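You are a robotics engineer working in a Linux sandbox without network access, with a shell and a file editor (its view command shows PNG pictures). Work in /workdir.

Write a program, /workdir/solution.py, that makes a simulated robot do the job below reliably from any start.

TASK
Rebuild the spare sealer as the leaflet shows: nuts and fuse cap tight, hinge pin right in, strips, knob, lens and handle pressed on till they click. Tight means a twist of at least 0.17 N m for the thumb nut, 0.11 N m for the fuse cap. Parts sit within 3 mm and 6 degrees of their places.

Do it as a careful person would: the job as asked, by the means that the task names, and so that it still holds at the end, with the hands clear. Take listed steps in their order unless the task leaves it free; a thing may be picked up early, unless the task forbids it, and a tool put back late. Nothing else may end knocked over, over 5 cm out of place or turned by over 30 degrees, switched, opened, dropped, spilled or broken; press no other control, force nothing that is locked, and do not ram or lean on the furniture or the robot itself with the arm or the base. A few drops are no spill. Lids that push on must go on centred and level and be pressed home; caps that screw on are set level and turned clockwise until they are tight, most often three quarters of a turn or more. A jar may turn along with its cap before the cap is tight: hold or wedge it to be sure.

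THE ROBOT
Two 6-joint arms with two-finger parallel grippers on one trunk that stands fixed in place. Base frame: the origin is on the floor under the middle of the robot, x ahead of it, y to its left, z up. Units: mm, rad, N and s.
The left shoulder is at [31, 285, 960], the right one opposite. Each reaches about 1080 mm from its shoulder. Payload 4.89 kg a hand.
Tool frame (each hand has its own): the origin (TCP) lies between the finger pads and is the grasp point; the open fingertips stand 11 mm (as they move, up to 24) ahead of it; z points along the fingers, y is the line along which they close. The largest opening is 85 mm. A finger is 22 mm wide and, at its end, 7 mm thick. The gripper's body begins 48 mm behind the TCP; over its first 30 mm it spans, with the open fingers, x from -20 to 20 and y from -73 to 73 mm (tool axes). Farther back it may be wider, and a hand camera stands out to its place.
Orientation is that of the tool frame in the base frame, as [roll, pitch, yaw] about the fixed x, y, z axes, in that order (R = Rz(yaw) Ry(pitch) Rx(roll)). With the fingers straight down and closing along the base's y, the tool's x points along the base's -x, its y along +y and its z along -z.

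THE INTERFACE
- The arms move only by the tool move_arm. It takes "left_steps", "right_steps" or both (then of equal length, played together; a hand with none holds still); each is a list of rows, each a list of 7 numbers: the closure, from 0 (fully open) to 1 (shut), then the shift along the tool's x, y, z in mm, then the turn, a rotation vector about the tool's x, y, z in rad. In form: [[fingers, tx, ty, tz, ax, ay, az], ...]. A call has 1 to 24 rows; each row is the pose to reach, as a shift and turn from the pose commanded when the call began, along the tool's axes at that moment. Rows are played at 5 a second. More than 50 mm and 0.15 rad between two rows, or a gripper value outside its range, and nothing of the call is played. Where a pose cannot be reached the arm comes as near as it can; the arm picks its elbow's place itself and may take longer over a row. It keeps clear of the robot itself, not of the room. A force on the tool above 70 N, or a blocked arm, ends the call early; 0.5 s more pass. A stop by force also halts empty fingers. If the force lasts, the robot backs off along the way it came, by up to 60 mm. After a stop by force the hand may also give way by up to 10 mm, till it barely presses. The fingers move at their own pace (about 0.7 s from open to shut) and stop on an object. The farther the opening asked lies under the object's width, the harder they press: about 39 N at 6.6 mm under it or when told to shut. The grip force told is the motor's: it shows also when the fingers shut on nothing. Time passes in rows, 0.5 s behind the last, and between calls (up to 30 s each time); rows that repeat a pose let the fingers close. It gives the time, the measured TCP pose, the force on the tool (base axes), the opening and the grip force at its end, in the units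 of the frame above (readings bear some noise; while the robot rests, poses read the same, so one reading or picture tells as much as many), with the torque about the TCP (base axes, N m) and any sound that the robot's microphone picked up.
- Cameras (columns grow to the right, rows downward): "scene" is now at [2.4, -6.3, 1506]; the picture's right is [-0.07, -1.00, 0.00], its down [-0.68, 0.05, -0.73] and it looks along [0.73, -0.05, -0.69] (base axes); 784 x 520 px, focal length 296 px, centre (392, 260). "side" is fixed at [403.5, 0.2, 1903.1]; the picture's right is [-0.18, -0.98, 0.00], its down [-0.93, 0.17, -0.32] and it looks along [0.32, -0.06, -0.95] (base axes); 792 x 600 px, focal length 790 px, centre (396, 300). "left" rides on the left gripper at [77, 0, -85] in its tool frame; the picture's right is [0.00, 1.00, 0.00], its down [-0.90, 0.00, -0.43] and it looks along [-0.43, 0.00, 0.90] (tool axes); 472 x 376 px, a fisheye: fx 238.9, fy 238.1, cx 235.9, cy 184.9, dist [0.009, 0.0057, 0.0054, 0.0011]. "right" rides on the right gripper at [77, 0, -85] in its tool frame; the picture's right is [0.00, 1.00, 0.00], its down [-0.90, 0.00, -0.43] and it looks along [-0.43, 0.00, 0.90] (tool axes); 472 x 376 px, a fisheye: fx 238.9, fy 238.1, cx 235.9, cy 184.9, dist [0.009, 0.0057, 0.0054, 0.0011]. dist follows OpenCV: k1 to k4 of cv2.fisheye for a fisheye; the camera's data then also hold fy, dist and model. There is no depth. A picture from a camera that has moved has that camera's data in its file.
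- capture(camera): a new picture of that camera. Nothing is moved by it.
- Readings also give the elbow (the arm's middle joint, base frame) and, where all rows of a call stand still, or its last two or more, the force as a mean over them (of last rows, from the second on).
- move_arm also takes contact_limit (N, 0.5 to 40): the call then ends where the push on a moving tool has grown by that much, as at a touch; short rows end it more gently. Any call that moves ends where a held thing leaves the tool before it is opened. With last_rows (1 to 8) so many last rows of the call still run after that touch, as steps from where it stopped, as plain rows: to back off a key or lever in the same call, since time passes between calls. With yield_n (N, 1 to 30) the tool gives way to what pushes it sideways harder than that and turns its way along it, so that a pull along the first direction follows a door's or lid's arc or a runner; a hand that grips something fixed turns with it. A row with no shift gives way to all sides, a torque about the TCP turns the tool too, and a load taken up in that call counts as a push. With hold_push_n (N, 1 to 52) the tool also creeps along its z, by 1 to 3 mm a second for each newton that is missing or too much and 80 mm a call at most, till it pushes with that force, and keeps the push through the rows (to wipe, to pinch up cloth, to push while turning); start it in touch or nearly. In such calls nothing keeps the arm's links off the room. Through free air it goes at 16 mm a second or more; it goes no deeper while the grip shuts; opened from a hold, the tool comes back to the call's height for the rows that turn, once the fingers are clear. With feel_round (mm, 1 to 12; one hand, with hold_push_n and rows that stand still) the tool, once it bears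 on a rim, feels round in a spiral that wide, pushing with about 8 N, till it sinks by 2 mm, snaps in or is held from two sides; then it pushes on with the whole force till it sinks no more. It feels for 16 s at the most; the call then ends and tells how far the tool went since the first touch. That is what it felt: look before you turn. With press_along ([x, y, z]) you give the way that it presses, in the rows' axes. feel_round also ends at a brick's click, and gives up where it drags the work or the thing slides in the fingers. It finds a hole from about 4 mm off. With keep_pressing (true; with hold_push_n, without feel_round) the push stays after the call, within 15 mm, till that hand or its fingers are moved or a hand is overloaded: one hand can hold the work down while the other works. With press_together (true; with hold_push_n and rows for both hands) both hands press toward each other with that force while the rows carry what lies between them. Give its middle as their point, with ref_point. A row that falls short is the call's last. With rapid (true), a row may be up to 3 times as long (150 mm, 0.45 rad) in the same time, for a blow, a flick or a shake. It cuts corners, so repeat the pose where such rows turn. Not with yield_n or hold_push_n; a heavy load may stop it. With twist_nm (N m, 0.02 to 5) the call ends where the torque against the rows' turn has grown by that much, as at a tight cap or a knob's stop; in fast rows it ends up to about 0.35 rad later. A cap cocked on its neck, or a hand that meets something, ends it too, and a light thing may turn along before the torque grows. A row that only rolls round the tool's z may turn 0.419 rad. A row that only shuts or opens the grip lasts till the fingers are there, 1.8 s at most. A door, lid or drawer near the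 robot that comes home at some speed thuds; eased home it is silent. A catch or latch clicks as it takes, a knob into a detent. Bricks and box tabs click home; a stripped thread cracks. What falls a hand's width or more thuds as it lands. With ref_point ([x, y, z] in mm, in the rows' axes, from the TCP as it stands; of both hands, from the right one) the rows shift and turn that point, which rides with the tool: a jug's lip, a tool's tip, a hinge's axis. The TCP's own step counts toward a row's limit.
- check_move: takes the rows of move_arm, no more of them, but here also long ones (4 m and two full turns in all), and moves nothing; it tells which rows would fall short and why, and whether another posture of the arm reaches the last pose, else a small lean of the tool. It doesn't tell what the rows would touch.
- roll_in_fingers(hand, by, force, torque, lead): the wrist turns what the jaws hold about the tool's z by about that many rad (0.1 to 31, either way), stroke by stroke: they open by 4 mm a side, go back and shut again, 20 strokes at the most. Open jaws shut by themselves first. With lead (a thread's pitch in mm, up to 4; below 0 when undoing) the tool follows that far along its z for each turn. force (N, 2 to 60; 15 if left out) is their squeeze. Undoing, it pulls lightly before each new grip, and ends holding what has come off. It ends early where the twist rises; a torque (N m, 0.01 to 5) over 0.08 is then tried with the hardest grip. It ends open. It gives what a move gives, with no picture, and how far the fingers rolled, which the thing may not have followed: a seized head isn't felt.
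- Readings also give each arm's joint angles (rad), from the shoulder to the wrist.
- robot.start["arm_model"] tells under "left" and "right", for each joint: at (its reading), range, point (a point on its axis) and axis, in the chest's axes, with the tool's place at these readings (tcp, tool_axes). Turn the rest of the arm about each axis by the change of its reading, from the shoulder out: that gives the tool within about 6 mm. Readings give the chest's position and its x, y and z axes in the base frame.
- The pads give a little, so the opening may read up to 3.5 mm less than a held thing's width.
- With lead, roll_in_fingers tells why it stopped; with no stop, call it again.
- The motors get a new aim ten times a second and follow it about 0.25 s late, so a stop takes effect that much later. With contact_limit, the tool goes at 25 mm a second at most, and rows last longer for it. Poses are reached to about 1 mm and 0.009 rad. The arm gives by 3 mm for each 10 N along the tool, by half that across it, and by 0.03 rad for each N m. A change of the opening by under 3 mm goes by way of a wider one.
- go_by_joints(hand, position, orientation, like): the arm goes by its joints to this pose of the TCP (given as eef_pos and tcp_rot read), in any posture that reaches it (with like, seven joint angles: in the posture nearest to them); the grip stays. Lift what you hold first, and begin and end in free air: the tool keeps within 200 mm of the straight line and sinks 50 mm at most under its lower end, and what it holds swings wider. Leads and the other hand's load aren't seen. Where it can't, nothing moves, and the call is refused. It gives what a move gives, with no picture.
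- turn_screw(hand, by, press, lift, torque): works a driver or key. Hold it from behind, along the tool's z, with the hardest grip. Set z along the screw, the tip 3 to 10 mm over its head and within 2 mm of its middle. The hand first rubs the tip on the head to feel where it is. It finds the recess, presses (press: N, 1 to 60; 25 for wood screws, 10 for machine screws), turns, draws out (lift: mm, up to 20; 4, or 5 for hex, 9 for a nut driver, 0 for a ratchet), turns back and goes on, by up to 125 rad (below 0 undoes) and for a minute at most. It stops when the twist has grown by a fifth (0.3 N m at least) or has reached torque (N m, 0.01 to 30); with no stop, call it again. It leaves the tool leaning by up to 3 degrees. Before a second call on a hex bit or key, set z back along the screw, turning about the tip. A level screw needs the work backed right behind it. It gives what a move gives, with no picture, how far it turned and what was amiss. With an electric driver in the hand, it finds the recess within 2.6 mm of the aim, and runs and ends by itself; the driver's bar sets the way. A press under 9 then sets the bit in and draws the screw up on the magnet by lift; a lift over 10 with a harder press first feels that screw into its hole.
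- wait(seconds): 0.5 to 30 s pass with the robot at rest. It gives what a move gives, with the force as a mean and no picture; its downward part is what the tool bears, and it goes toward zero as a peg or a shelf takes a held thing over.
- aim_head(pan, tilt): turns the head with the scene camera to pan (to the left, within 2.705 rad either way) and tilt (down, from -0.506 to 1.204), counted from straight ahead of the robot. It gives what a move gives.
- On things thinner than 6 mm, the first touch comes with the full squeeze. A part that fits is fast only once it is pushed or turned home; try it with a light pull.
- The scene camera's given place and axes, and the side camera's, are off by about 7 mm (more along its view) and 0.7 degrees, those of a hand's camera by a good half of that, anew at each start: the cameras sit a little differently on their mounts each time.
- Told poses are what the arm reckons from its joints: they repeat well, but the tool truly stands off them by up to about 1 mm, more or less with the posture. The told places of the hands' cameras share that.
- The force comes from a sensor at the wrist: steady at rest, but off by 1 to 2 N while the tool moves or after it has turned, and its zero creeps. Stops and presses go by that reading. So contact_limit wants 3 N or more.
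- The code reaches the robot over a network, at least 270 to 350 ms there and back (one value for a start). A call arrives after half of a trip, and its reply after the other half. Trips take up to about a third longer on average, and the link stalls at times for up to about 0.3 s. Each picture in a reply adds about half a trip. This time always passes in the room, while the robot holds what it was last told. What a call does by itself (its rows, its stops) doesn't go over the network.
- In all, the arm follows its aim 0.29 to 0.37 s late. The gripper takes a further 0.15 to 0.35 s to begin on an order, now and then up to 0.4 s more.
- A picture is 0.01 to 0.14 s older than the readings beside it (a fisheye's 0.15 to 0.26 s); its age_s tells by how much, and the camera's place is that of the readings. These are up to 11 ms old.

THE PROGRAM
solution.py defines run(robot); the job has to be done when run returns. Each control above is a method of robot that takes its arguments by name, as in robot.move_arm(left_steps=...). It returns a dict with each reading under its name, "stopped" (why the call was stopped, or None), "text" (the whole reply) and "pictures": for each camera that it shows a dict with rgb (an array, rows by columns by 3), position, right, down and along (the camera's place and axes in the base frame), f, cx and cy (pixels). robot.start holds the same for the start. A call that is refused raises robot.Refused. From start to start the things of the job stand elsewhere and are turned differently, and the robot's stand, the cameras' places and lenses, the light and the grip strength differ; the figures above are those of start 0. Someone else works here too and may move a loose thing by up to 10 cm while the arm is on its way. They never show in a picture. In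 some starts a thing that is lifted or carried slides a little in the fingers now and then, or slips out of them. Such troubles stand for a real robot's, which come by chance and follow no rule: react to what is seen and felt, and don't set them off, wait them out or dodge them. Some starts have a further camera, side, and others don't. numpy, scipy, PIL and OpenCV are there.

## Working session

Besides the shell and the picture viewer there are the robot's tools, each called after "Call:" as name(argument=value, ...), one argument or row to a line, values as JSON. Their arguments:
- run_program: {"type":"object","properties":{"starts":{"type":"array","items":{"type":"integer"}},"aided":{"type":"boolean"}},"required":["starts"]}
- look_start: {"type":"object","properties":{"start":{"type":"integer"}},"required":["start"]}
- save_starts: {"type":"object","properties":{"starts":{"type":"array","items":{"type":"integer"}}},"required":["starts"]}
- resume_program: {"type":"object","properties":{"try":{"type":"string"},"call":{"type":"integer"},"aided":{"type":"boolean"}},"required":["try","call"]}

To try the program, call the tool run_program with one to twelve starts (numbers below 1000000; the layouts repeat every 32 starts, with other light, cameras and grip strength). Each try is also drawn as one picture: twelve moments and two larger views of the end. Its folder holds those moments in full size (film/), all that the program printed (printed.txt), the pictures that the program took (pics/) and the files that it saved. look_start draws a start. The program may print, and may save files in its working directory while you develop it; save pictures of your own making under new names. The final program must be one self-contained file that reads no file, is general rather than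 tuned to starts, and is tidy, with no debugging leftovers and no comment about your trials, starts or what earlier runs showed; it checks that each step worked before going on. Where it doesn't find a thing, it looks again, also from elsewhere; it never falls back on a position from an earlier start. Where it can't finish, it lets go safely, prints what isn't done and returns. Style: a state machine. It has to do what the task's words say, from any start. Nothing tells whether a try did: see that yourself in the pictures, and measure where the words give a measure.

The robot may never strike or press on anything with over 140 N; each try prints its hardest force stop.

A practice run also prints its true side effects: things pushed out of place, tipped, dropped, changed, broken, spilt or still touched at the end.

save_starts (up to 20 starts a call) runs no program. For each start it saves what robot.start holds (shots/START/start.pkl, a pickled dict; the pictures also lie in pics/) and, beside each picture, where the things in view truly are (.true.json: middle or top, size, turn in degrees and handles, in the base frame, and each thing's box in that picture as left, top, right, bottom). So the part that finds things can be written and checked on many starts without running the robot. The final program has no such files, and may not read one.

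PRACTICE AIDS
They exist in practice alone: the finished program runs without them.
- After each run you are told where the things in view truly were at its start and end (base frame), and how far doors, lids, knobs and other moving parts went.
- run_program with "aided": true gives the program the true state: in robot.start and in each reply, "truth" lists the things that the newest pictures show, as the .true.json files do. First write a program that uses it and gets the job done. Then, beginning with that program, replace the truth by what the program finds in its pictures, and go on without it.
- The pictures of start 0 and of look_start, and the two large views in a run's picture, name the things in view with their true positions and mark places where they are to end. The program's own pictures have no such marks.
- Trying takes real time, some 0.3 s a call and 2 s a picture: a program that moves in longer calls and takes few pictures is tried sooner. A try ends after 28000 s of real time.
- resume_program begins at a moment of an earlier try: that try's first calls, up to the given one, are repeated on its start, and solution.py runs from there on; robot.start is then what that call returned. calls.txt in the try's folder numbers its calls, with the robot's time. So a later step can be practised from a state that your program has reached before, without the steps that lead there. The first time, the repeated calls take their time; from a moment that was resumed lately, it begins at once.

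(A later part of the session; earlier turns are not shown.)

```bash
cd /workdir; ls; ls dev; wc -l dev/p*.py; cat dev/e_debug.py; cat dev/build.py
```

```text
dev
pics
runs
shots
solution.py
start0
v
__pycache__
bak1
bak2
build.py
cal.pkl
coarse.pkl
e_1.py
e_debug.py
e_exp.py
e_survey.py
lg.py
lib.py
m2.pkl
m2.py
m3.py
meas.py
ov.py
p1_shapes.py
p2_model.py
p3_vision.py
p4_plan.py
p5_hand.py
p6_bench.py
p7_job.py
rep.py
sd.py
sheet.py
sm.py
sv.py
tw.py
worlds.pkl
x.py
   212 dev/p1_shapes.py
   278 dev/p2_model.py
   319 dev/p3_vision.py
   460 dev/p4_plan.py
   175 dev/p5_hand.py
   190 dev/p6_bench.py
   593 dev/p7_job.py
  2227 total
import sys,pickle,time,traceback,os
np.set_printoptions(precision=2,suppress=True,linewidth=200)
def xyzr(T): return np.r_[T[:3,3],turn_vector(T[:3,:3])/DEG]
class Spy:
    def __init__(s,r): s.r=r; s.start=r.start; s.Refused=r.Refused; s.n=0; s.job=None; s.t=0; s.true=None; s.state=''
    def truth(s,o):
        j=s.job
        if 'truth' in o and j.hand:
            tt=o['truth']; tt=tt['things'] if isinstance(tt,dict) else tt
            s.true=[apply(inverse(j.hand.bench),np.array(t['centre'],float)).round(1).tolist()+[round(t['yaw']-yaw_of(j.hand.bench)/DEG),t['tilt']] for t in tt if t['name'].split()[-1]==j.step.kind.name.split()[-1] or (j.step.kind is HANDLE and 'handle' in t['name'])]; return s.true
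        return ''
    def move_arm(s,**k):
        s.n+=1; o=s.r.move_arm(**k); n='left' if 'left_steps' in k else 'right'; rows=k.pop(n+'_steps'); s.t=o['time']
        h=[h for h in s.job.hands if h.name==n][0]
        extra={a[-12:]:b for a,b in o.items() if not a.startswith(('left_','right_','chest','head')) and a not in('time','stopped','text','pictures','truth') and 'joints allow' not in a and 'stopped in' not in a}
        opt=' '.join(f'{a[:5]}{b}' for a,b in k.items() if a not in('press_along','rapid'))
        key=''.join(c for c in (o['stopped'] or '').split('):')[-1] if not c.isdigit())
        if key and key not in s.__dict__: s.__dict__[key]=1; print('STOP',o['stopped'])
        for w in ('click','crack','sound'):
            if w in o['text'] and w not in s.__dict__: s.__dict__[w]=1; print('TEXT',o['text'][max(o['text'].index(w)-80,0):][:200].replace('\n',' | '))
        print(f"   #{s.n} t{o['time']:.0f} {n[0]}{len(rows)} {opt} >",apply(inverse(h.bench),np.array(o[n+'_eef_pos'])).round(1),'F',*o[n+'_force'],'M',*o[n+'_wrist_torque'],'g',o[n+'_finger_gap'],o[n+'_grasp_force'],(o['stopped'] or '').replace('stopped in ','').replace(f' ({n} hand)','')[:48],extra or '','REACH' if 'out of reach' in o['text'] else '')
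        return o
    def capture(s,**k):
        s.n+=1; o=s.r.capture(**k); print(f'   #{s.n} capture',k['camera'],s.truth(o)); return o
    def __getattr__(s,a):
        s.n+=1; return getattr(s.r,a)
def _wrap(cls,name,before=None,after=None):
    f=getattr(cls,name)
    def g(self,*a,**k):
        c=before(self,*a,**k) if before else None
        r=f(self,*a,**k)
        if after: after(self,c,r,*a,**k)
        return r
    setattr(cls,name,g)
def _save(j,n):
    j.robot.state=n
    print(f'== {n} {j.index} {j.step.kind.name} t{j.robot.t} call{j.robot.n} cpu{time.process_time():.0f}')
    if n in('plan','finish') and j.bench:
        os.makedirs('st',exist_ok=True)
        pickle.dump(dict(index=j.index,trail=j.trail,history=[h.name for h in j.history[:-1]],hand=j.hand.name,parts=[(p.T,p.fitted) for p in j.bench.parts],L=j.bench.leaflet,clutter=cv2.imencode('.png',j.bench.clutter.astype(np.uint16))[1],hands=[(h.name,h.bench,h.mount,h.tint,h.parked) for h in j.hands]),open(f'st/{j.robot.n}.pkl','wb'))
for _s in State:
    if hasattr(Job,_s.name.lower()): _wrap(Job,_s.name.lower(),lambda j,n=_s.name.lower():_save(j,n))
def _desc(legs): return 'NONE' if not np.isfinite(total(legs)) else '>'.join(f"{l.hand.name[0]}{l.cost:.0f}"+('' if l.width==l.source.kind.grips[0].width else f'w{l.width:.0f}')+('' if l.source.play in(12,30) else f'p{l.source.play}')+'^'*l.goal.aloft for l in legs)
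_wrap(Job,'plan',None,lambda j,c,r:r in(State.PICK,State.DRAG) and print('PLAN',_desc(j.legs),'hold',j.leg.hold[:3,3],'pitch',round(np.arctan2(-j.leg.hold[0,2],-j.leg.hold[2,2])/DEG),'part',xyzr(j.part.T)))
def _pose(k,T): return f"{apply(T,k.shape.middle).round(1)} tilt {np.arccos(np.clip(T[2,2],-1,1))/DEG:.0f} dir {np.arctan2(*T[1::-1,2 if k.turns==ROUND else 0])/DEG:.0f}"
_wrap(Job,'fit_at_seat',None,lambda j,c,r,v:print('CHECK' if _spy.state=='check' else 'ATSEAT',len(v),np.array(j.step.offset(r.T)),round(r.support,2),round(r.seen,2)))
_wrap(Job,'identify',None,lambda j,c,r,a:print('FOUND',_pose(j.part.kind,j.part.T) if r else None,'true',_spy.true))
_wrap(Job,'tighten',None,lambda j,c,r,*a:print('TIGHT',round(r*100)))
_wrap(Bench,'hunt',None,lambda b,c,r,p,*a:print('HUNT',len(r),*[f'{m.support:.2f} {_pose(p.kind,m.T)};' for m in r[:4]]))
_wrap(Job,'see_held',lambda j,*a,**k:j.held,lambda j,c,r,*a,**k:print('HELD',j.held[:3,3]-c[:3,3],xyzr(j.held@inverse(c))[3:]))
_wrap(Job,'seat_in',None,lambda j,c,r,*a:print('SEAT',r[:3,3]-j.step.seat[:3,3],xyzr(r@inverse(j.step.seat))[5].round(2)))
_wrap(Job,'height_over',None,lambda j,c,r,seat:print('OVER',xyzr(inverse(seat@j.leg.turn_at_goal)@j.hand.actual@j.held)))
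_wrap(Hand,'calibrate',None,lambda h,c,r,*a:print('CAL',xyzr(h.bench),xyzr(h.mount),r))
_wrap(Bench,'ranked',None,lambda b,c,r,*a:setattr(b,'fits',r))
_wrap(Bench,'seek',None,lambda b,c,r,p,*a:print('SEEK',p.kind.name,None if r is None else xyzr(r),np.array([m.support for m in b.fits[:4]])))
def _look(h,aim,v):
    print('      aim miss',(v.tool-h.T)[:3,3],xyzr(v.tool@inverse(h.T))[3:]) if _spy.state in('pick','insert') else None
_wrap(Hand,'look',lambda h:h.aim,_look)
_wrap(View,'__init__',None,lambda v,c,r,p,*a,**k:setattr(v,'pic',p))
def _keep(h,c,v):
    j=_spy.job; os.makedirs('vw',exist_ok=True); p={a:b for a,b in v.pic.items() if a!='rgb'}; p['png']=cv2.imencode('.png',np.asarray(v.pic['rgb'],np.uint8))[1]; v.n=_spy.n
    pickle.dump(dict(true=_spy.true,p=p,hand=h.name,B=h.bench,M=h.mount,gap=h.gap,tint=h.tint,T=h.T,held=j.held,index=j.index,state=_spy.state,parts=[(q.T,q.fitted) for q in j.bench.parts]),open(f'vw/{_spy.n}.pkl','wb'))
_wrap(Hand,'look',None,_keep)
_match=match; _best={}
def match(shape,T,views,*a,**k):
    m=_match(shape,T,views,*a,**k)
    if len(views)==1 and _spy.job.legs and shape is _spy.job.step.kind.shape and _spy.state!='search' and m.support>_best.get(_spy.n,-1):
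        _best[_spy.n]=m.support
        v=views[0]; im=cv2.resize(v.rgb[...,::-1],None,fx=2,fy=2,interpolation=cv2.INTER_CUBIC)
        for q in v.project(apply(m.T,shape.outline(apply(inverse(m.T),v.C[:3,3]))[0]))*2+.5:
            if np.abs(q).max()<3000: cv2.circle(im,tuple(np.round(q*16).astype(int)),10,(255,0,255),-1,cv2.LINE_AA,4)
        os.makedirs('ov',exist_ok=True); cv2.imwrite(f'ov/{_spy.n}.jpg',im); print(f'      match {m.support:.2f} seen {m.seen:.2f}',m.T[:3,3]-T[:3,3],xyzr(m.T@inverse(T))[3:])
    return m
RESUME=None
SAB=None
def _sabotage(j):
    """SAB: dict(drop=steps, noscrew, last)"""
    rng=np.random.default_rng(int(os.getcwd().split('start')[-1].split('_')[0])); todo=set(SAB.get('drop',())); follow=Hand.follow; carry=Job.carry; fin=Job.finish
    def f(h,poses,*a,**k):
        if getattr(h,'sab',0):
            h.sab=0; todo.discard(j.index); n=int(rng.uniform(0.1,0.9)*len(poses))+1; print('SABOTAGE',n,len(poses),poses[n-1][:3,3])
            follow(h,poses[:n],*a,**k); follow(h,(poses[n:]+poses[-1:]*3)[:3],h.gap+8); h.jaws(0); return 'dropped on purpose'
        return follow(h,poses,*a,**k)
    def c(j,T): j.hand.sab=j.index in todo; carry(j,T)
    def finish(j):
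        if j.index>=SAB.get('last',17) or j.held is not None: return fin(j)
        print('skip: GAVE UP'); j.part.fitted=True; j.index+=1; j.sounds.clear(); j.history,j.trail,j.bench.shunned=[],[],[]; return State.PLAN
    Hand.follow=f; Job.carry=c; Job.finish=finish
    if SAB.get('noscrew'):
        def screw(j): j.part.T=shifted(j.step.seat,Z*j.step.thread); j.part.fitted=True; j.index+=1; j.history,j.trail,j.bench.shunned=[],[],[]; return State.PLAN
        Job.screw=screw
def run(robot):
    global _spy,PATIENCE
    out=sys.stdout; sys.stdout=open('log.txt','w',buffering=1)
    _spy=Spy(robot); j=_spy.job=Job(_spy)
    if SAB: _sabotage(j); PATIENCE=SAB.get('patience',PATIENCE); j.index=SAB.get('first',0)
    if SAB and 'until' in SAB:
        pl=Job.plan
        def plan_(j):
            if _spy.t>SAB['until'] or j.index>SAB.get('last',17): print('skip: TIME'); return State.DONE
            return pl(j)
        Job.plan=plan_
    if RESUME:
        d=pickle.load(open(RESUME,'rb')); j.index=d['index']; j.bench=Bench(d['L']); j.bench.clutter=cv2.imdecode(d['clutter'],-1).astype(np.int16)
        for p,(T,f) in zip(j.bench.parts,d['parts']): p.T,p.fitted=T,f
        for n,B,M,ti,pk in d['hands']:
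            h=Hand(_spy,n,B,j.sounds); h.mount,h.tint,h.parked=M,ti,pk; j.hands.append(h)
            if n==d['hand']: j.hand=h
        def go(): j.trail=d['trail']; j.history=[State[n] for n in d['history']]; return State.PLAN
        j.find_sealer=go
    try: j.run()
    except Exception: traceback.print_exc(file=sys.stdout); raise
    finally: sys.stdout=out
import glob,sys
def source(): return '\n\n'.join(open(f).read().rstrip('\n')+'\n' for f in sorted(glob.glob('/workdir/dev/p[0-9]_*.py')))
if __name__=='__main__':
    s=source()
    for f in sys.argv[1:]:
        s=s+'\n\n'+open(f).read() if f.endswith('.py') else s.replace('SAB=None',f'SAB=dict({f})') if '=' in f else s.replace('RESUME=None',f"RESUME='/workdir/runs/{f}.pkl'")
    open('/workdir/solution.py','w').write(s); compile(s,'solution.py','exec'); print(len(s.split('\n')),'lines')
```

```bash
cd /workdir; cat dev/p7_job.py
```

```text
# --------------------------------------------------------------------------
# The job
# --------------------------------------------------------------------------
# Camera places and the points looked at, for the left hand; the right one mirrors them.
NEAR_VIEWS = (((-90, 110, 300), (-50, 60, 50)), ((-95, 130, 175), (0, 110, 50)), ((-5, 205, 190), (0, 115, 50)),
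              ((100, 130, 220), (55, 110, 30)), ((-10, 25, 185), (0, 120, 50)))
WIDE_VIEWS = (((110, 30, 230), (100, 30, 0)), ((-130, 70, 260), (-130, 70, 0)), ((-320, 100, 240), (-220, 100, 0)),
              ((-270, 290, 240), (-190, 290, 0)), ((-180, 480, 270), (-140, 470, 0)), ((40, 470, 270), (40, 470, 0)),
              ((110, 290, 250), (90, 290, 0)))
PATIENCE = 14                              # a step is planned this many times at most
TWIST_MARGIN = 0.055                       # N m


class State(Enum):
    FIND_SEALER = auto()
    CALIBRATE = auto()
    PLAN = auto()
    SEARCH = auto()
    DRAG = auto()
    PICK = auto()
    HAND_OVER = auto()
    SET_DOWN = auto()
    INSERT = auto()
    PRESS = auto()
    SCREW = auto()
    CHECK = auto()
    RECOVER = auto()
    FINISH = auto()
    DONE = auto()


def sights_round(target, spread, height, bearings):
    """Pairs of a camera place and the point looked at."""
    return [(target + turn(Z * a) @ X * spread + Z * height, target) for a in bearings]


def close_sights(kind, T):
    if kind.shape.radius < 60:
        return sights_round(apply(T, kind.shape.middle), 70, 130 + kind.shape.radius, np.array([180, 60, -60]) * DEG)
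    sides = yaw_of(T) + np.array([90, -90]) * DEG
    ends = apply(T, 0.6 * kind.ends + 0.4 * kind.shape.middle)
    return sights_round(ends[0], 70, 160, sides) + sights_round(ends[1], 70, 160, sides[::-1])


class Job:
    """Each state is a method that does its work and names the next state."""

    def __init__(self, robot):
        self.robot = robot
        self.hands, self.bench = [], None
        self.hand = None                   # the one that is over the bench
        self.index = 0
        self.legs = []                     # what is left of the plan for the present step
        self.held = None                   # the carried part's pose in the tool frame
        self.trail = []                    # the places where the part last was
        self.history = []                  # the states that the present step has been through
        self.sounds = []                   # what has been heard in it

    @property
    def step(self):
        return STEPS[self.index]

    @property
    def part(self):
        return self.bench.parts[self.index]

    @property
    def leg(self):
        return self.legs[0]

    @property
    def clicked(self):
        heard = ' '.join(self.sounds)
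        return heard.rfind('snap') > heard.rfind('pop')

    def run(self):
        state = State.FIND_SEALER
        while state is not State.DONE:
            self.history.append(state)
            try:
                state = getattr(self, state.name.lower())()
            except (Mishap, self.robot.Refused) as trouble:
                print(f'{self.step.kind.name}: {trouble}')
                if state is State.FINISH:
                    break
                state = State.RECOVER if self.history.count(State.RECOVER) < 2 * PATIENCE else State.FINISH

    # ----- Looking -----
    def park(self, hand):
        if not hand.parked:
            hand.travel(hand.resting(), self.bench.airspace())
            hand.parked = True

    def engage(self, hand):
        """Only one hand is over the bench at a time."""
        for other in self.hands:
            if other is not hand:
                self.park(other)
        self.hand = hand
        return hand

    def views(self, sights, hands):
        airspace, views = self.bench.airspace(), []
        for eye, target in sights:
            options = [(hand, *hand.viewpoint(target, eye, airspace)) for hand in hands]
            hand, tool, cost = min(options, key=lambda option: option[2] + 2 * option[0].parked)
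            if np.isfinite(cost):
                self.engage(hand).travel(tool, airspace, OPENING)
                views.append(hand.look())
        return views

    def find_sealer(self):
        start = self.robot.start
        ahead, tilt = start['head pan, tilt']
        fingers = Shape(*gripper(OPENING).moved(inverse(CAMERA))[:14])
        pictures = {name: picture for name, picture in start['pictures'].items() if name != 'side'}
        for pan in ahead + np.array([0, 0.35, -0.35, 0.7, -0.7]):
            if pan != ahead:
                self.robot.aim_head(pan=float(pan), tilt=float(tilt))
                pictures.update(self.robot.capture(camera='scene')['pictures'])
            guess = flat(0, 0, BENCH_HEIGHT, pan) @ flat(860, 0, 0)
            views = [View(p, inverse(guess) @ camera_pose(p), None if name == 'scene' else fingers)
                     for name, p in pictures.items()]
            atlas = Atlas(views, (-600, 400), (-700, 700), 10, farthest=2000)
            trials = atlas.propose(LANDMARKS, [flat(0, 0, 0, a * DEG) for a in range(-90, 90, 6)], 2)
            fits = [match(LANDMARKS, T, views, (20, 20, 0, 0, 0, 0.1), COARSE, farthest=2000) for T in trials]
            sealer = max(fits, key=lambda m: m.support, default=None)
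            if sealer and sealer.support > 0.12:
                break
        else:
            print('The sealer was not found.')
            return State.FINISH
        for view in views:
            view.C = inverse(sealer.T) @ view.C
            error = match(LANDMARKS, np.eye(4), [view], (5, 5, 5, 0.012, 0.012, 0.012), COARSE,
                          centre=view.C[:3, 3], farthest=2000)
            view.C = inverse(error.T) @ view.C
        fits = [match(LEAFLET, flat(140, y, 0), views, (80, 80, 0, 0, 0, 0.3), (25, 18, 12, *COARSE), TALL,
                      farthest=2000) for y in (-60, 60)]
        self.bench = Bench(max(fits, key=lambda m: m.support).T)
        self.hands = [Hand(self.robot, name, guess @ sealer.T, self.sounds) for name in ('left', 'right')]
        return State.CALIBRATE

    def calibrate(self):
        overview = []
        for hand in self.hands:
            near = self.views(np.multiply(NEAR_VIEWS, (1, hand.side, 1)), [hand])
            hand.bench = hand.bench @ match(LANDMARKS, np.eye(4), near[:1], (12, 12, 0, 0, 0, 0.04), (12, *COARSE)).T
            if hand.calibrate(near, (8, 8, 3, 0.02), COARSE) < 0.35:
                raise Mishap(f'the {hand.name} camera does not show the sealer')
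            overview += near[::3] + self.views(np.multiply(WIDE_VIEWS, (1, hand.side, 1)), [hand])
            self.bench.fit_leaflet(overview)
        self.bench.survey(overview)
        return State.PLAN

    def search(self):
        """Look for the part round where it last was, then all over the bench."""
        near = [(eye, (eye + target) * (0.5, 0.5, 0)) for place in self.trail
                for eye, target in sights_round(place * (1, 1, 0), 100, 275, np.array([180, 60, -60]) * DEG)]
        everywhere = [np.multiply(sight, (1, side, 1)) + [Z * 30, Z * 0]
                      for side in (1, -1) for sight in NEAR_VIEWS[::3] + WIDE_VIEWS]
        for sights in (near, everywhere):
            views = self.views(sights, self.hands)
            if views and self.identify(self.bench.atlas(views)):
                return State.PLAN
        raise Mishap('it is not to be seen')

    def identify(self, atlas):
        """Take a close look at whatever may be the part. Tells whether it was found."""
        bench, part, kind = self.bench, self.part, self.part.kind
        bench.review(atlas)
        suspects = [m.T for m in bench.hunt(part, atlas) if m.support > 0.2]
        if State.INSERT in self.history:
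            at_seat = self.fit_at_seat(atlas.views)
            suspects.insert(0 if at_seat.support > 0.45 else 2, at_seat.T)
        places, best = [], Match(np.eye(4), 0, 0)
        for T in suspects:
            place = apply(T, kind.shape.middle)
            if len(places) > 3 or best.support > LEAST_SUPPORT[kind] + 0.12 or any(norm(place - p) < 15 for p in places):
                continue
            places.append(place)
            part.T = T
            views = self.views(close_sights(kind, T), self.hands)
            part.T = None
            if views:
                reach = kind.shape.radius + 40
                closer = bench.atlas(views, *(place[:2, None] + (-reach, reach)))
                within = norm(lattice(closer.xs, closer.ys, place[2]) - place) < 12 + kind.shape.radius / 3
                fits = bench.hunt(part, closer, within) + bench.ranked(part, [(T, False)], views)
                fits += [self.fit_at_seat(views)] if norm(place - self.step.seat[:3, 3]) < 50 else []
                fits = [Match(right_side_up(kind, m.T, views), m.support, m.seen) for m in fits]
                best = max([best, *fits], key=lambda m: m.support + 0.02 * m.T[2, 2])
        part.T = best.T if best.support > 0.85 * LEAST_SUPPORT[kind] else None
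        return part.T is not None

    # ----- Fetching -----
    def plan(self):
        step, part = self.step, self.part
        if self.history.count(State.PLAN) > PATIENCE:
            return State.FINISH
        if part.T is None:
            return State.SEARCH
        self.trail = [part.centre]
        remedy = State.SCREW if step.fix is Fix.SCREW else State.PRESS
        if step.started(part.T) and [s for s in self.history if s in (remedy, State.INSERT)][-2:] != [remedy] * 2:
            return remedy
        self.legs = plan(step, part.T, self.hands, self.bench.terrain(part))
        if np.isinf(total(self.legs)):
            return State.DRAG
        cramped = self.leg.source.least > 5.5 or self.leg.source.play < 7
        return State.DRAG if cramped and State.DRAG not in self.history[-4:] else State.PICK

    def drag(self):
        """Slide a part that the fingers cannot get round, with the shut fingertips."""
        part = self.part
        way = dragging(part.kind, part.T, self.hands, self.bench.terrain(part))
        if way is None:
            raise Mishap('it is hard to get at')
        hand, tool, shift = way
        above = self.approach(hand, tool)
        if not self.still_there():
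            return State.PLAN
        hand.move(above, opening=0)
        hand.move(shifted(tool, Z * 8), 5, contact_limit=5)
        if part.kind is ARM:
            placed = not hand.push((tool - hand.T)[:3, 3], 4)
        else:
            placed = hand.push(-Z * 16, 3) and apart(hand.actual, tool)[0] < 6
            hand.shift(-Z * 7 * GIVE)
        if not placed:
            self.bench.shunned.append(tool)
            raise Mishap('the fingertips did not come down where they should')
        hand.shift(shift, 4, contact_limit=12)
        part.T = shifted(part.T, (hand.actual - tool)[:3, 3] * (1, 1, 0))
        hand.shift(Z * 3 - unit(shift) * 2)
        self.lift()
        self.trail, part.T = [part.centre], None
        return State.SEARCH

    def approach(self, hand, tool):
        """Go to above a tool pose, with the fingers wide enough to see between them."""
        airspace = self.bench.airspace()
        above = shifted(tool, Z * max(airspace.rise(tool[None], hull(60, 0))[0], 30))
        self.engage(hand).travel(above, airspace, 60)
        return above

    def still_there(self):
        """Correct the part's pose from a new picture. Tells whether the plan still holds."""
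        part = self.part
        found = self.bench.confirm(part, [self.hand.look()])
        if found is None and State.SEARCH not in self.history[-3:]:
            raise Mishap('it is no longer where it was')
        if found is None:
            return True
        moved = norm(apply(found - part.T, part.kind.ends)).max()
        if moved > 4 and State.SEARCH in self.history[-3:]:
            return True
        part.T = found
        return moved < 4

    def pick(self):
        part, leg, hand = self.part, self.leg, self.leg.hand
        above = self.approach(hand, part.T @ leg.turn_at_source @ leg.hold)
        if not self.still_there():
            return State.PLAN
        tool = part.T @ leg.turn_at_source @ leg.hold
        near = shifted(tool, 22 * unit(Z - tool[2, 1] * tool[:3, 1]))
        hand.move(shifted(near, Z * (above[2, 3] - near[2, 3])), opening=leg.width + leg.source.play)
        if hand.follow(between(hand.T, near, 5) + between(near, tool, 4), contact_limit=5):
            if hand.actual[2, 3] - tool[2, 3] > 3.5:
                self.bench.shunned.append(tool)
                raise Mishap('the fingers met something on the way down')
            hand.shift(Z * 0.3)
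        if not hand.grasp(leg.width):
            self.bench.shunned.append(tool)
            raise Mishap('the fingers did not get it')
        self.held = leg.gripped(inverse(hand.actual) @ part.T @ leg.turn_at_source)
        self.slide_out()
        self.withdraw()
        return self.errand()

    def slide_out(self):
        """Draw a part that lies beside the sealer away from it; it may reach under it, between its feet."""
        points = apply(self.part.T, skin(self.part.kind.shape, 6))
        ways = (turn(Z * a * DEG) @ X * length for length in range(0, 40, 2) for a in range(0, 360, 45))
        way = next((way for way in ways if Shape(BODY).distance(points + way).min() > 2), 0 * X)
        if way.any() and self.part.centre[2] < 20:
            self.hand.shift(way + Z * 0.5, 4, contact_limit=15)

    def errand(self):
        """The state that ends the present leg."""
        if self.leg.goal.aloft:
            return State.HAND_OVER
        return State.SET_DOWN if self.legs[1:] else State.INSERT

    def check_grip(self):
        if self.hand.gap < EMPTY:
            raise Mishap('it slipped out of the fingers')

    def carry(self, T):
        """Bring the held part to a pose."""
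        load = apply(self.held, skin(self.part.kind.shape, 12))
        self.hand.travel(T @ inverse(self.held), self.bench.airspace(self.part), load=load)
        self.check_grip()

    def see_held(self, view):
        """Measure how the part lies in the fingers; it may have slid down or swung between the pads."""
        kind, shape = self.part.kind, self.part.kind.shape
        T, across = view.tool @ self.held, view.tool[:3, 1]
        pads = apply(view.tool, Z * (tip_ahead(self.hand.gap) - 5))
        sight, down = unit(pads - view.C[:3, 3]), unit(across[2] * across - Z)
        firm = match(shape, T, [view], (0.7, 0.4, 0.2, 0.004, 0.01, 0.004), FINE, None, pads,
                     np.c_[np.cross(across, sight), across, sight])
        trials = [match(shape, shifted(about(pads, swing * DEG * across) @ T, drop * down), [view],
                        (1.2, 0.4, 4, 0.004, 0.05, 0.004), COARSE, None, pads, np.c_[np.cross(across, down), across, down])
                  for drop, swing in ((0, 0), (5, 0), (-5, 0), (10, 0), (5, 9), (5, -9))]

        def credit(m):
            risen = max((pads - apply(m.T @ inverse(T), pads)) @ down, 0)
            return m.support - 0.04 * risen - (0 if kind.is_long else 1.4) * apart(m.T, T)[1]

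        slid = max(trials, key=credit)
        corners = shape.edges[0]
        moved = norm(view.project(apply(slid.T, corners)) - view.project(apply(T, corners))).mean()
        found = slid if moved > 2.5 and credit(slid) > firm.support + 0.12 else firm
        self.held = inverse(view.tool) @ found.T

    def let_go(self, T):
        """Open the fingers, leaving the part at T, and lift them clear."""
        self.hand.jaws(self.leg.width + self.leg.goal.play)
        self.part.T, self.held = T, None
        self.trail = [self.part.centre]
        self.lift()

    def lift(self):
        hand = self.hand
        hand.shift(Z * max(self.bench.terrain().rise(hand.T[None], hull(60, 0))[0], 0))

    def hand_over(self):
        giver, leg, shape = self.hand, self.legs[1], self.part.kind.shape
        taker, T = leg.hand, leg.source.T
        self.carry(T @ self.leg.turn_at_goal)
        self.see_held(giver.look())
        giver.move(T @ self.leg.turn_at_goal @ inverse(self.held))
        self.check_grip()
        hold = leg.turn_at_source @ leg.hold
        taker.travel(T @ hold @ pose(-Z * 100), self.bench.airspace(self.part), leg.width + leg.source.play)
        taker.move(T @ hold @ pose(-Z * 40))
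        screens = Shape(*gripper(giver.gap).moved(giver.T))
        T = match(shape, T, [taker.look()], (1.5, 1.5, 1.5, 0.01, 0.01, 0.01), COARSE, screens).T
        taken = not taker.move(T @ hold, 4, contact_limit=5) and taker.grasp(leg.width)
        if taken:
            self.hand, self.legs = taker, self.legs[1:]
            self.held = leg.gripped(inverse(taker.actual) @ T @ leg.turn_at_source)
        free = giver if taken else taker
        free.jaws(free.gap + 20)
        free.move(free.T @ pose(-Z * 100))
        self.park(free)
        if not taken:
            raise Mishap('the other hand did not get it')
        return self.errand()

    def set_down(self):
        hand, T = self.hand, self.leg.goal.T @ self.leg.turn_at_goal
        self.carry(shifted(T, Z * 40))
        self.see_held(hand.look())
        tool = T @ inverse(self.held)
        hand.move(shifted(tool, Z * 35))
        if not hand.shift(-Z * 27, 5, contact_limit=4):
            hand.push(-Z * 20, 3)
        self.check_grip()
        if apart(hand.actual, tool)[0] > 8:
            self.bench.shunned.append(tool)
            raise Mishap('it did not come down on the table')
        self.let_go(self.leg.goal.T)
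        return State.PLAN

    # ----- Fitting -----
    def sealer_in(self, view, in_front):
        """Where a view shows the sealer, judged by its edges near the step's seat; and what may hide things there."""
        place = self.step.seat[:3, 3]
        screens = Shape(*self.bench.screens(place, 150, self.part).solids, *in_front)
        return match(SEALER, np.eye(4), [view], (1, 1, 0.4, 0, 0, 0.003), FINE, screens, place, farthest=260).T, screens

    def seat_in(self, view, in_front):
        """Where a view shows the step's seat."""
        shift, screens = self.sealer_in(view, in_front)
        for base in (step for step in STEPS if step.kind is self.step.base):
            found = match(base.kind.shape, shift @ base.seat, [view], (1, 0, 0, 0, 0, 0.01), COARSE[1:], screens)
            shift = found.T @ inverse(base.seat)
        return shift @ self.step.seat

    def line_up(self, heights):
        """Bring the held part in line with its seat, by sight. Gives the seat as seen."""
        hand, step = self.hand, self.step
        for height in heights:
            view = hand.look()
            self.see_held(view)
            seat = self.seat_in(view, step.kind.shape.moved(hand.T @ self.held))
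            tool = seat @ flat(0, 0, step.entry + height) @ self.leg.turn_at_goal @ inverse(self.held)
            hand.move(tool, 4, contact_limit=8)
            self.check_grip()
        return seat

    def height_over(self, seat):
        return (inverse(seat) @ self.hand.actual @ self.held)[2, 3]

    def withdraw(self):
        """Draw the held part back out of its place, if it is in there."""
        step = self.step
        across, along = step.offset(self.hand.T @ self.held)
        if across < 12 and along < step.entry + 8:
            self.hand.shift(step.seat[:3, 2] * (step.entry + 10 - self.height_over(step.seat)), 4, contact_limit=30)

    def click(self):
        """Push on until the part clicks."""
        for force in (10, 30):
            self.hand.push(-self.step.seat[:3, 2] * (3 + GIVE * force), force)
            if self.clicked:
                break

    def insert(self):
        hand, step = self.hand, self.step
        way = -step.seat[:3, 2]
        self.carry(step.seat @ flat(0, 0, step.entry + 10) @ self.leg.turn_at_goal)
        seat = self.line_up((6, 4))
        rest = step.short + step.thread
        end = step.short if step.fix is Fix.PUSH else -5
        for radius in (3, 3, 4, 0):
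            hand.push(way * (self.height_over(seat) - end), 4)
            self.check_grip()
            before = self.height_over(seat)
            if before < rest + 1.5 or self.clicked or not radius:
                break
            hand.feel(way, radius)
            if not rest + 1.5 < self.height_over(seat) < before - 1:
                break
        self.check_grip()
        entered = self.height_over(seat) < rest + 7.5 and step.offset(hand.actual @ self.held)[0] < 6.5
        if entered and step.fix is Fix.CLICK:
            self.click()
            entered = self.height_over(seat) < step.entry - 3
        if not (entered or self.clicked):
            self.bench.shunned.append(step.seat @ self.leg.turn_at_goal @ self.leg.hold)
            raise Mishap('it did not go in')
        self.let_go(step.seat)
        if step.fix is Fix.PUSH or (step.fix is Fix.CLICK and not self.clicked):
            return State.PRESS
        return State.SCREW if step.fix is Fix.SCREW else State.CHECK

    def press(self):
        """Ease a part the rest of the way in with the shut fingertips."""
        step = self.step
        way = -step.seat[:3, 2]
        hand, tool = pressing_pose(step, self.hand, self.hands, self.bench.terrain(self.part))
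        back = max(step.offset(self.part.T)[1], 2 * step.short) + 12
        self.engage(hand).travel(shifted(tool, Z * 35 - way * back), self.bench.airspace(), 0)
        if hand.shift(-Z * 35, 5, contact_limit=5):
            raise Mishap('the fingers met something on the way down')
        met = hand.push(way * (back + 7), 12 if step.fix is Fix.PUSH else 4)
        if met and (step.fix is not Fix.PUSH or (tool - hand.actual)[:3, 3] @ way > 2):
            hand.feel(way, 2)
        if met and step.fix is Fix.CLICK:
            self.click()
        left = (tool - hand.actual)[:3, 3] @ way
        hand.shift(-way * 8)
        self.part.T = shifted(step.seat, -way * max(left, 0))
        self.lift()
        if not (self.clicked if step.fix is Fix.CLICK else met and left < TOLERANCE):
            raise Mishap('it could not be pressed home')
        return State.CHECK

    def screw(self):
        """Turn in strokes with a light grip until the twist rises, then tighten."""
        step, part = self.step, self.part
        hand, arc = screwing_arc(step, self.hand, self.hands, self.bench.terrain(part))
        width = step.kind.grips[0].width
        self.engage(hand).travel(shifted(arc[0], Z * 35), self.bench.airspace(), 50)
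        seat = self.seat_in(hand.look(), part.solids)
        arc = seat @ inverse(step.seat) @ arc
        sweep = (len(arc) - 1) * ARC_STEP
        stroke = [shifted(T, Z * step.pitch * (sweep - k * ARC_STEP) / (2 * np.pi)) for k, T in enumerate(arc)]
        hand.jaws(width + 7)
        hand.move(stroke[0], 5, contact_limit=6)
        excess = 0.0                       # by how much the twists so far have passed what is asked
        for _ in range(int(1.3 * 2 * np.pi * step.thread / step.pitch / sweep) + 5):
            hand.jaws(width - 5.5)
            if hand.reading('grasp_force') < 3 or hand.gap > width + 3:
                raise Mishap('it is not on its thread')
            twists = []
            for rows in (stroke[-5::-2][::-1], stroke[-3:-2], stroke[-1:]):    # a knurled rim bears unevenly
                hand.roll(rows)
                twists.append(hand.twist)
            hand.jaws(width + 7)
            stiff = max(twists) - hand.twist > 0.08
            hand.roll(stroke[-4::-3] + stroke[:1])
            if stiff:
                excess += max(self.tighten(seat[:3, 3], width, sweep) - step.torque, 0)
            if excess > TWIST_MARGIN:
                part.T = step.seat
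                self.lift()
                return State.CHECK
        raise Mishap('it does not get tight')

    def tighten(self, centre, width, sweep):
        """Turn on by small steps with the hardest grip. Gives the greatest twist."""
        hand, start, slack = self.hand, self.hand.T, self.hand.twist
        hand.jaws(0)
        greatest = slack
        for angle in np.arange(1, 34) * min(1.5 * DEG, sweep / 33):
            hand.follow([about(centre, -Z * angle) @ start])
            greatest = max(greatest, hand.twist)
            if greatest - slack > self.step.torque + 1.5 * TWIST_MARGIN:
                break
        hand.jaws(width + 7)
        slack = max(slack, hand.twist)
        hand.move(start)
        return greatest - slack

    def fit_at_seat(self, views):
        """Fit the part to views of its seat, on which it may stand higher or askew."""
        step, shape = self.step, self.step.kind.shape
        screens = self.bench.screens(step.seat[:3, 3], shape.radius, self.part)
        sigma = (1.5, 1.5, 2, 0.01, 0.03, 0.02)
        fits = [match(shape, step.seat @ flat(0, 0, height), views, sigma, COARSE, screens, axes=step.seat[:3, :3])
                for height in np.arange(0, min(step.entry + 3, 25), 7)]
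        best = max(fits, key=lambda m: m.support)
        return best if best.support > 1.15 * fits[0].support else fits[0]

    def check(self):
        """See that the part is in its place, in doubt from more sides. The pin's place has been felt."""
        step, part = self.step, self.part
        if step.fix is not Fix.PUSH:
            self.hand.jaws(70)
            views = [] if part.kind.is_long else [self.hand.look()]
            if not (views and self.seems_seated(views)):
                if not self.seems_seated(self.views(close_sights(part.kind, step.seat), self.hands)):
                    print(f'{part.kind.name}: it is not in its place')
                    return State.PLAN
        part.T, part.fitted = step.seat, True
        for notes in (self.history, self.trail, self.sounds, self.bench.shunned):
            notes.clear()
        for other in self.bench.parts:
            other.fitted &= other.kind is not step.loosens
        todo = [k for k, other in enumerate(self.bench.parts) if not other.fitted]
        if not todo:
            return State.FINISH
        self.index = todo[0]
        return State.PLAN

    def seems_seated(self, views):
        part = self.part
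        for view in views:
            view.C = inverse(self.sealer_in(view, part.kind.shape.moved(self.step.seat))[0]) @ view.C
        found = self.fit_at_seat(views)
        part.T = found.T if found.support > 0.75 * LEAST_SUPPORT[part.kind] else None
        return part.T is not None and self.step.reached(part.T)

    # ----- Trouble, and the end -----
    def recover(self):
        """Try once more with a part that is still held, or set it down; look for one that is not."""
        if self.history[-2] in (State.FIND_SEALER, State.CALIBRATE):
            return self.history[-2] if len(self.history) < 8 else State.FINISH
        hand, part = self.hand, self.part
        if self.held is not None:
            hand.jaws(0)
            place = apply(hand.T @ self.held, part.kind.shape.middle)
            if hand.gap > EMPTY:
                self.withdraw()
                if self.history[-2] is State.INSERT and self.history[-3] is not State.RECOVER:
                    return State.INSERT
                self.legs = [way_down(self.leg, self.hands, self.bench.terrain(part), place)]
                return State.SET_DOWN if np.isfinite(self.leg.cost) else State.FINISH
            back = self.trail[-1] - place
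            self.held, self.trail = None, [place] + [place + unit(back) * min(norm(back), 160)] * bool(norm(back[:2]) > 70)
        hand.jaws(hand.gap + 6)
        self.lift()
        part.T = None
        return State.PLAN

    def finish(self):
        missing = [step.kind.name for k, step in enumerate(STEPS) if not (self.bench and self.bench.parts[k].fitted)]
        print('Not fitted: ' + ', '.join(missing) if missing else 'The sealer is rebuilt.')
        if self.held is not None:
            self.hand.shift(-Z * self.hand.T[2, 3], 4, contact_limit=4)
            self.let_go(self.hand.T @ self.held)
        for hand in self.hands:
            self.park(hand)
        return State.DONE


def run(robot):
    Job(robot).run()
```

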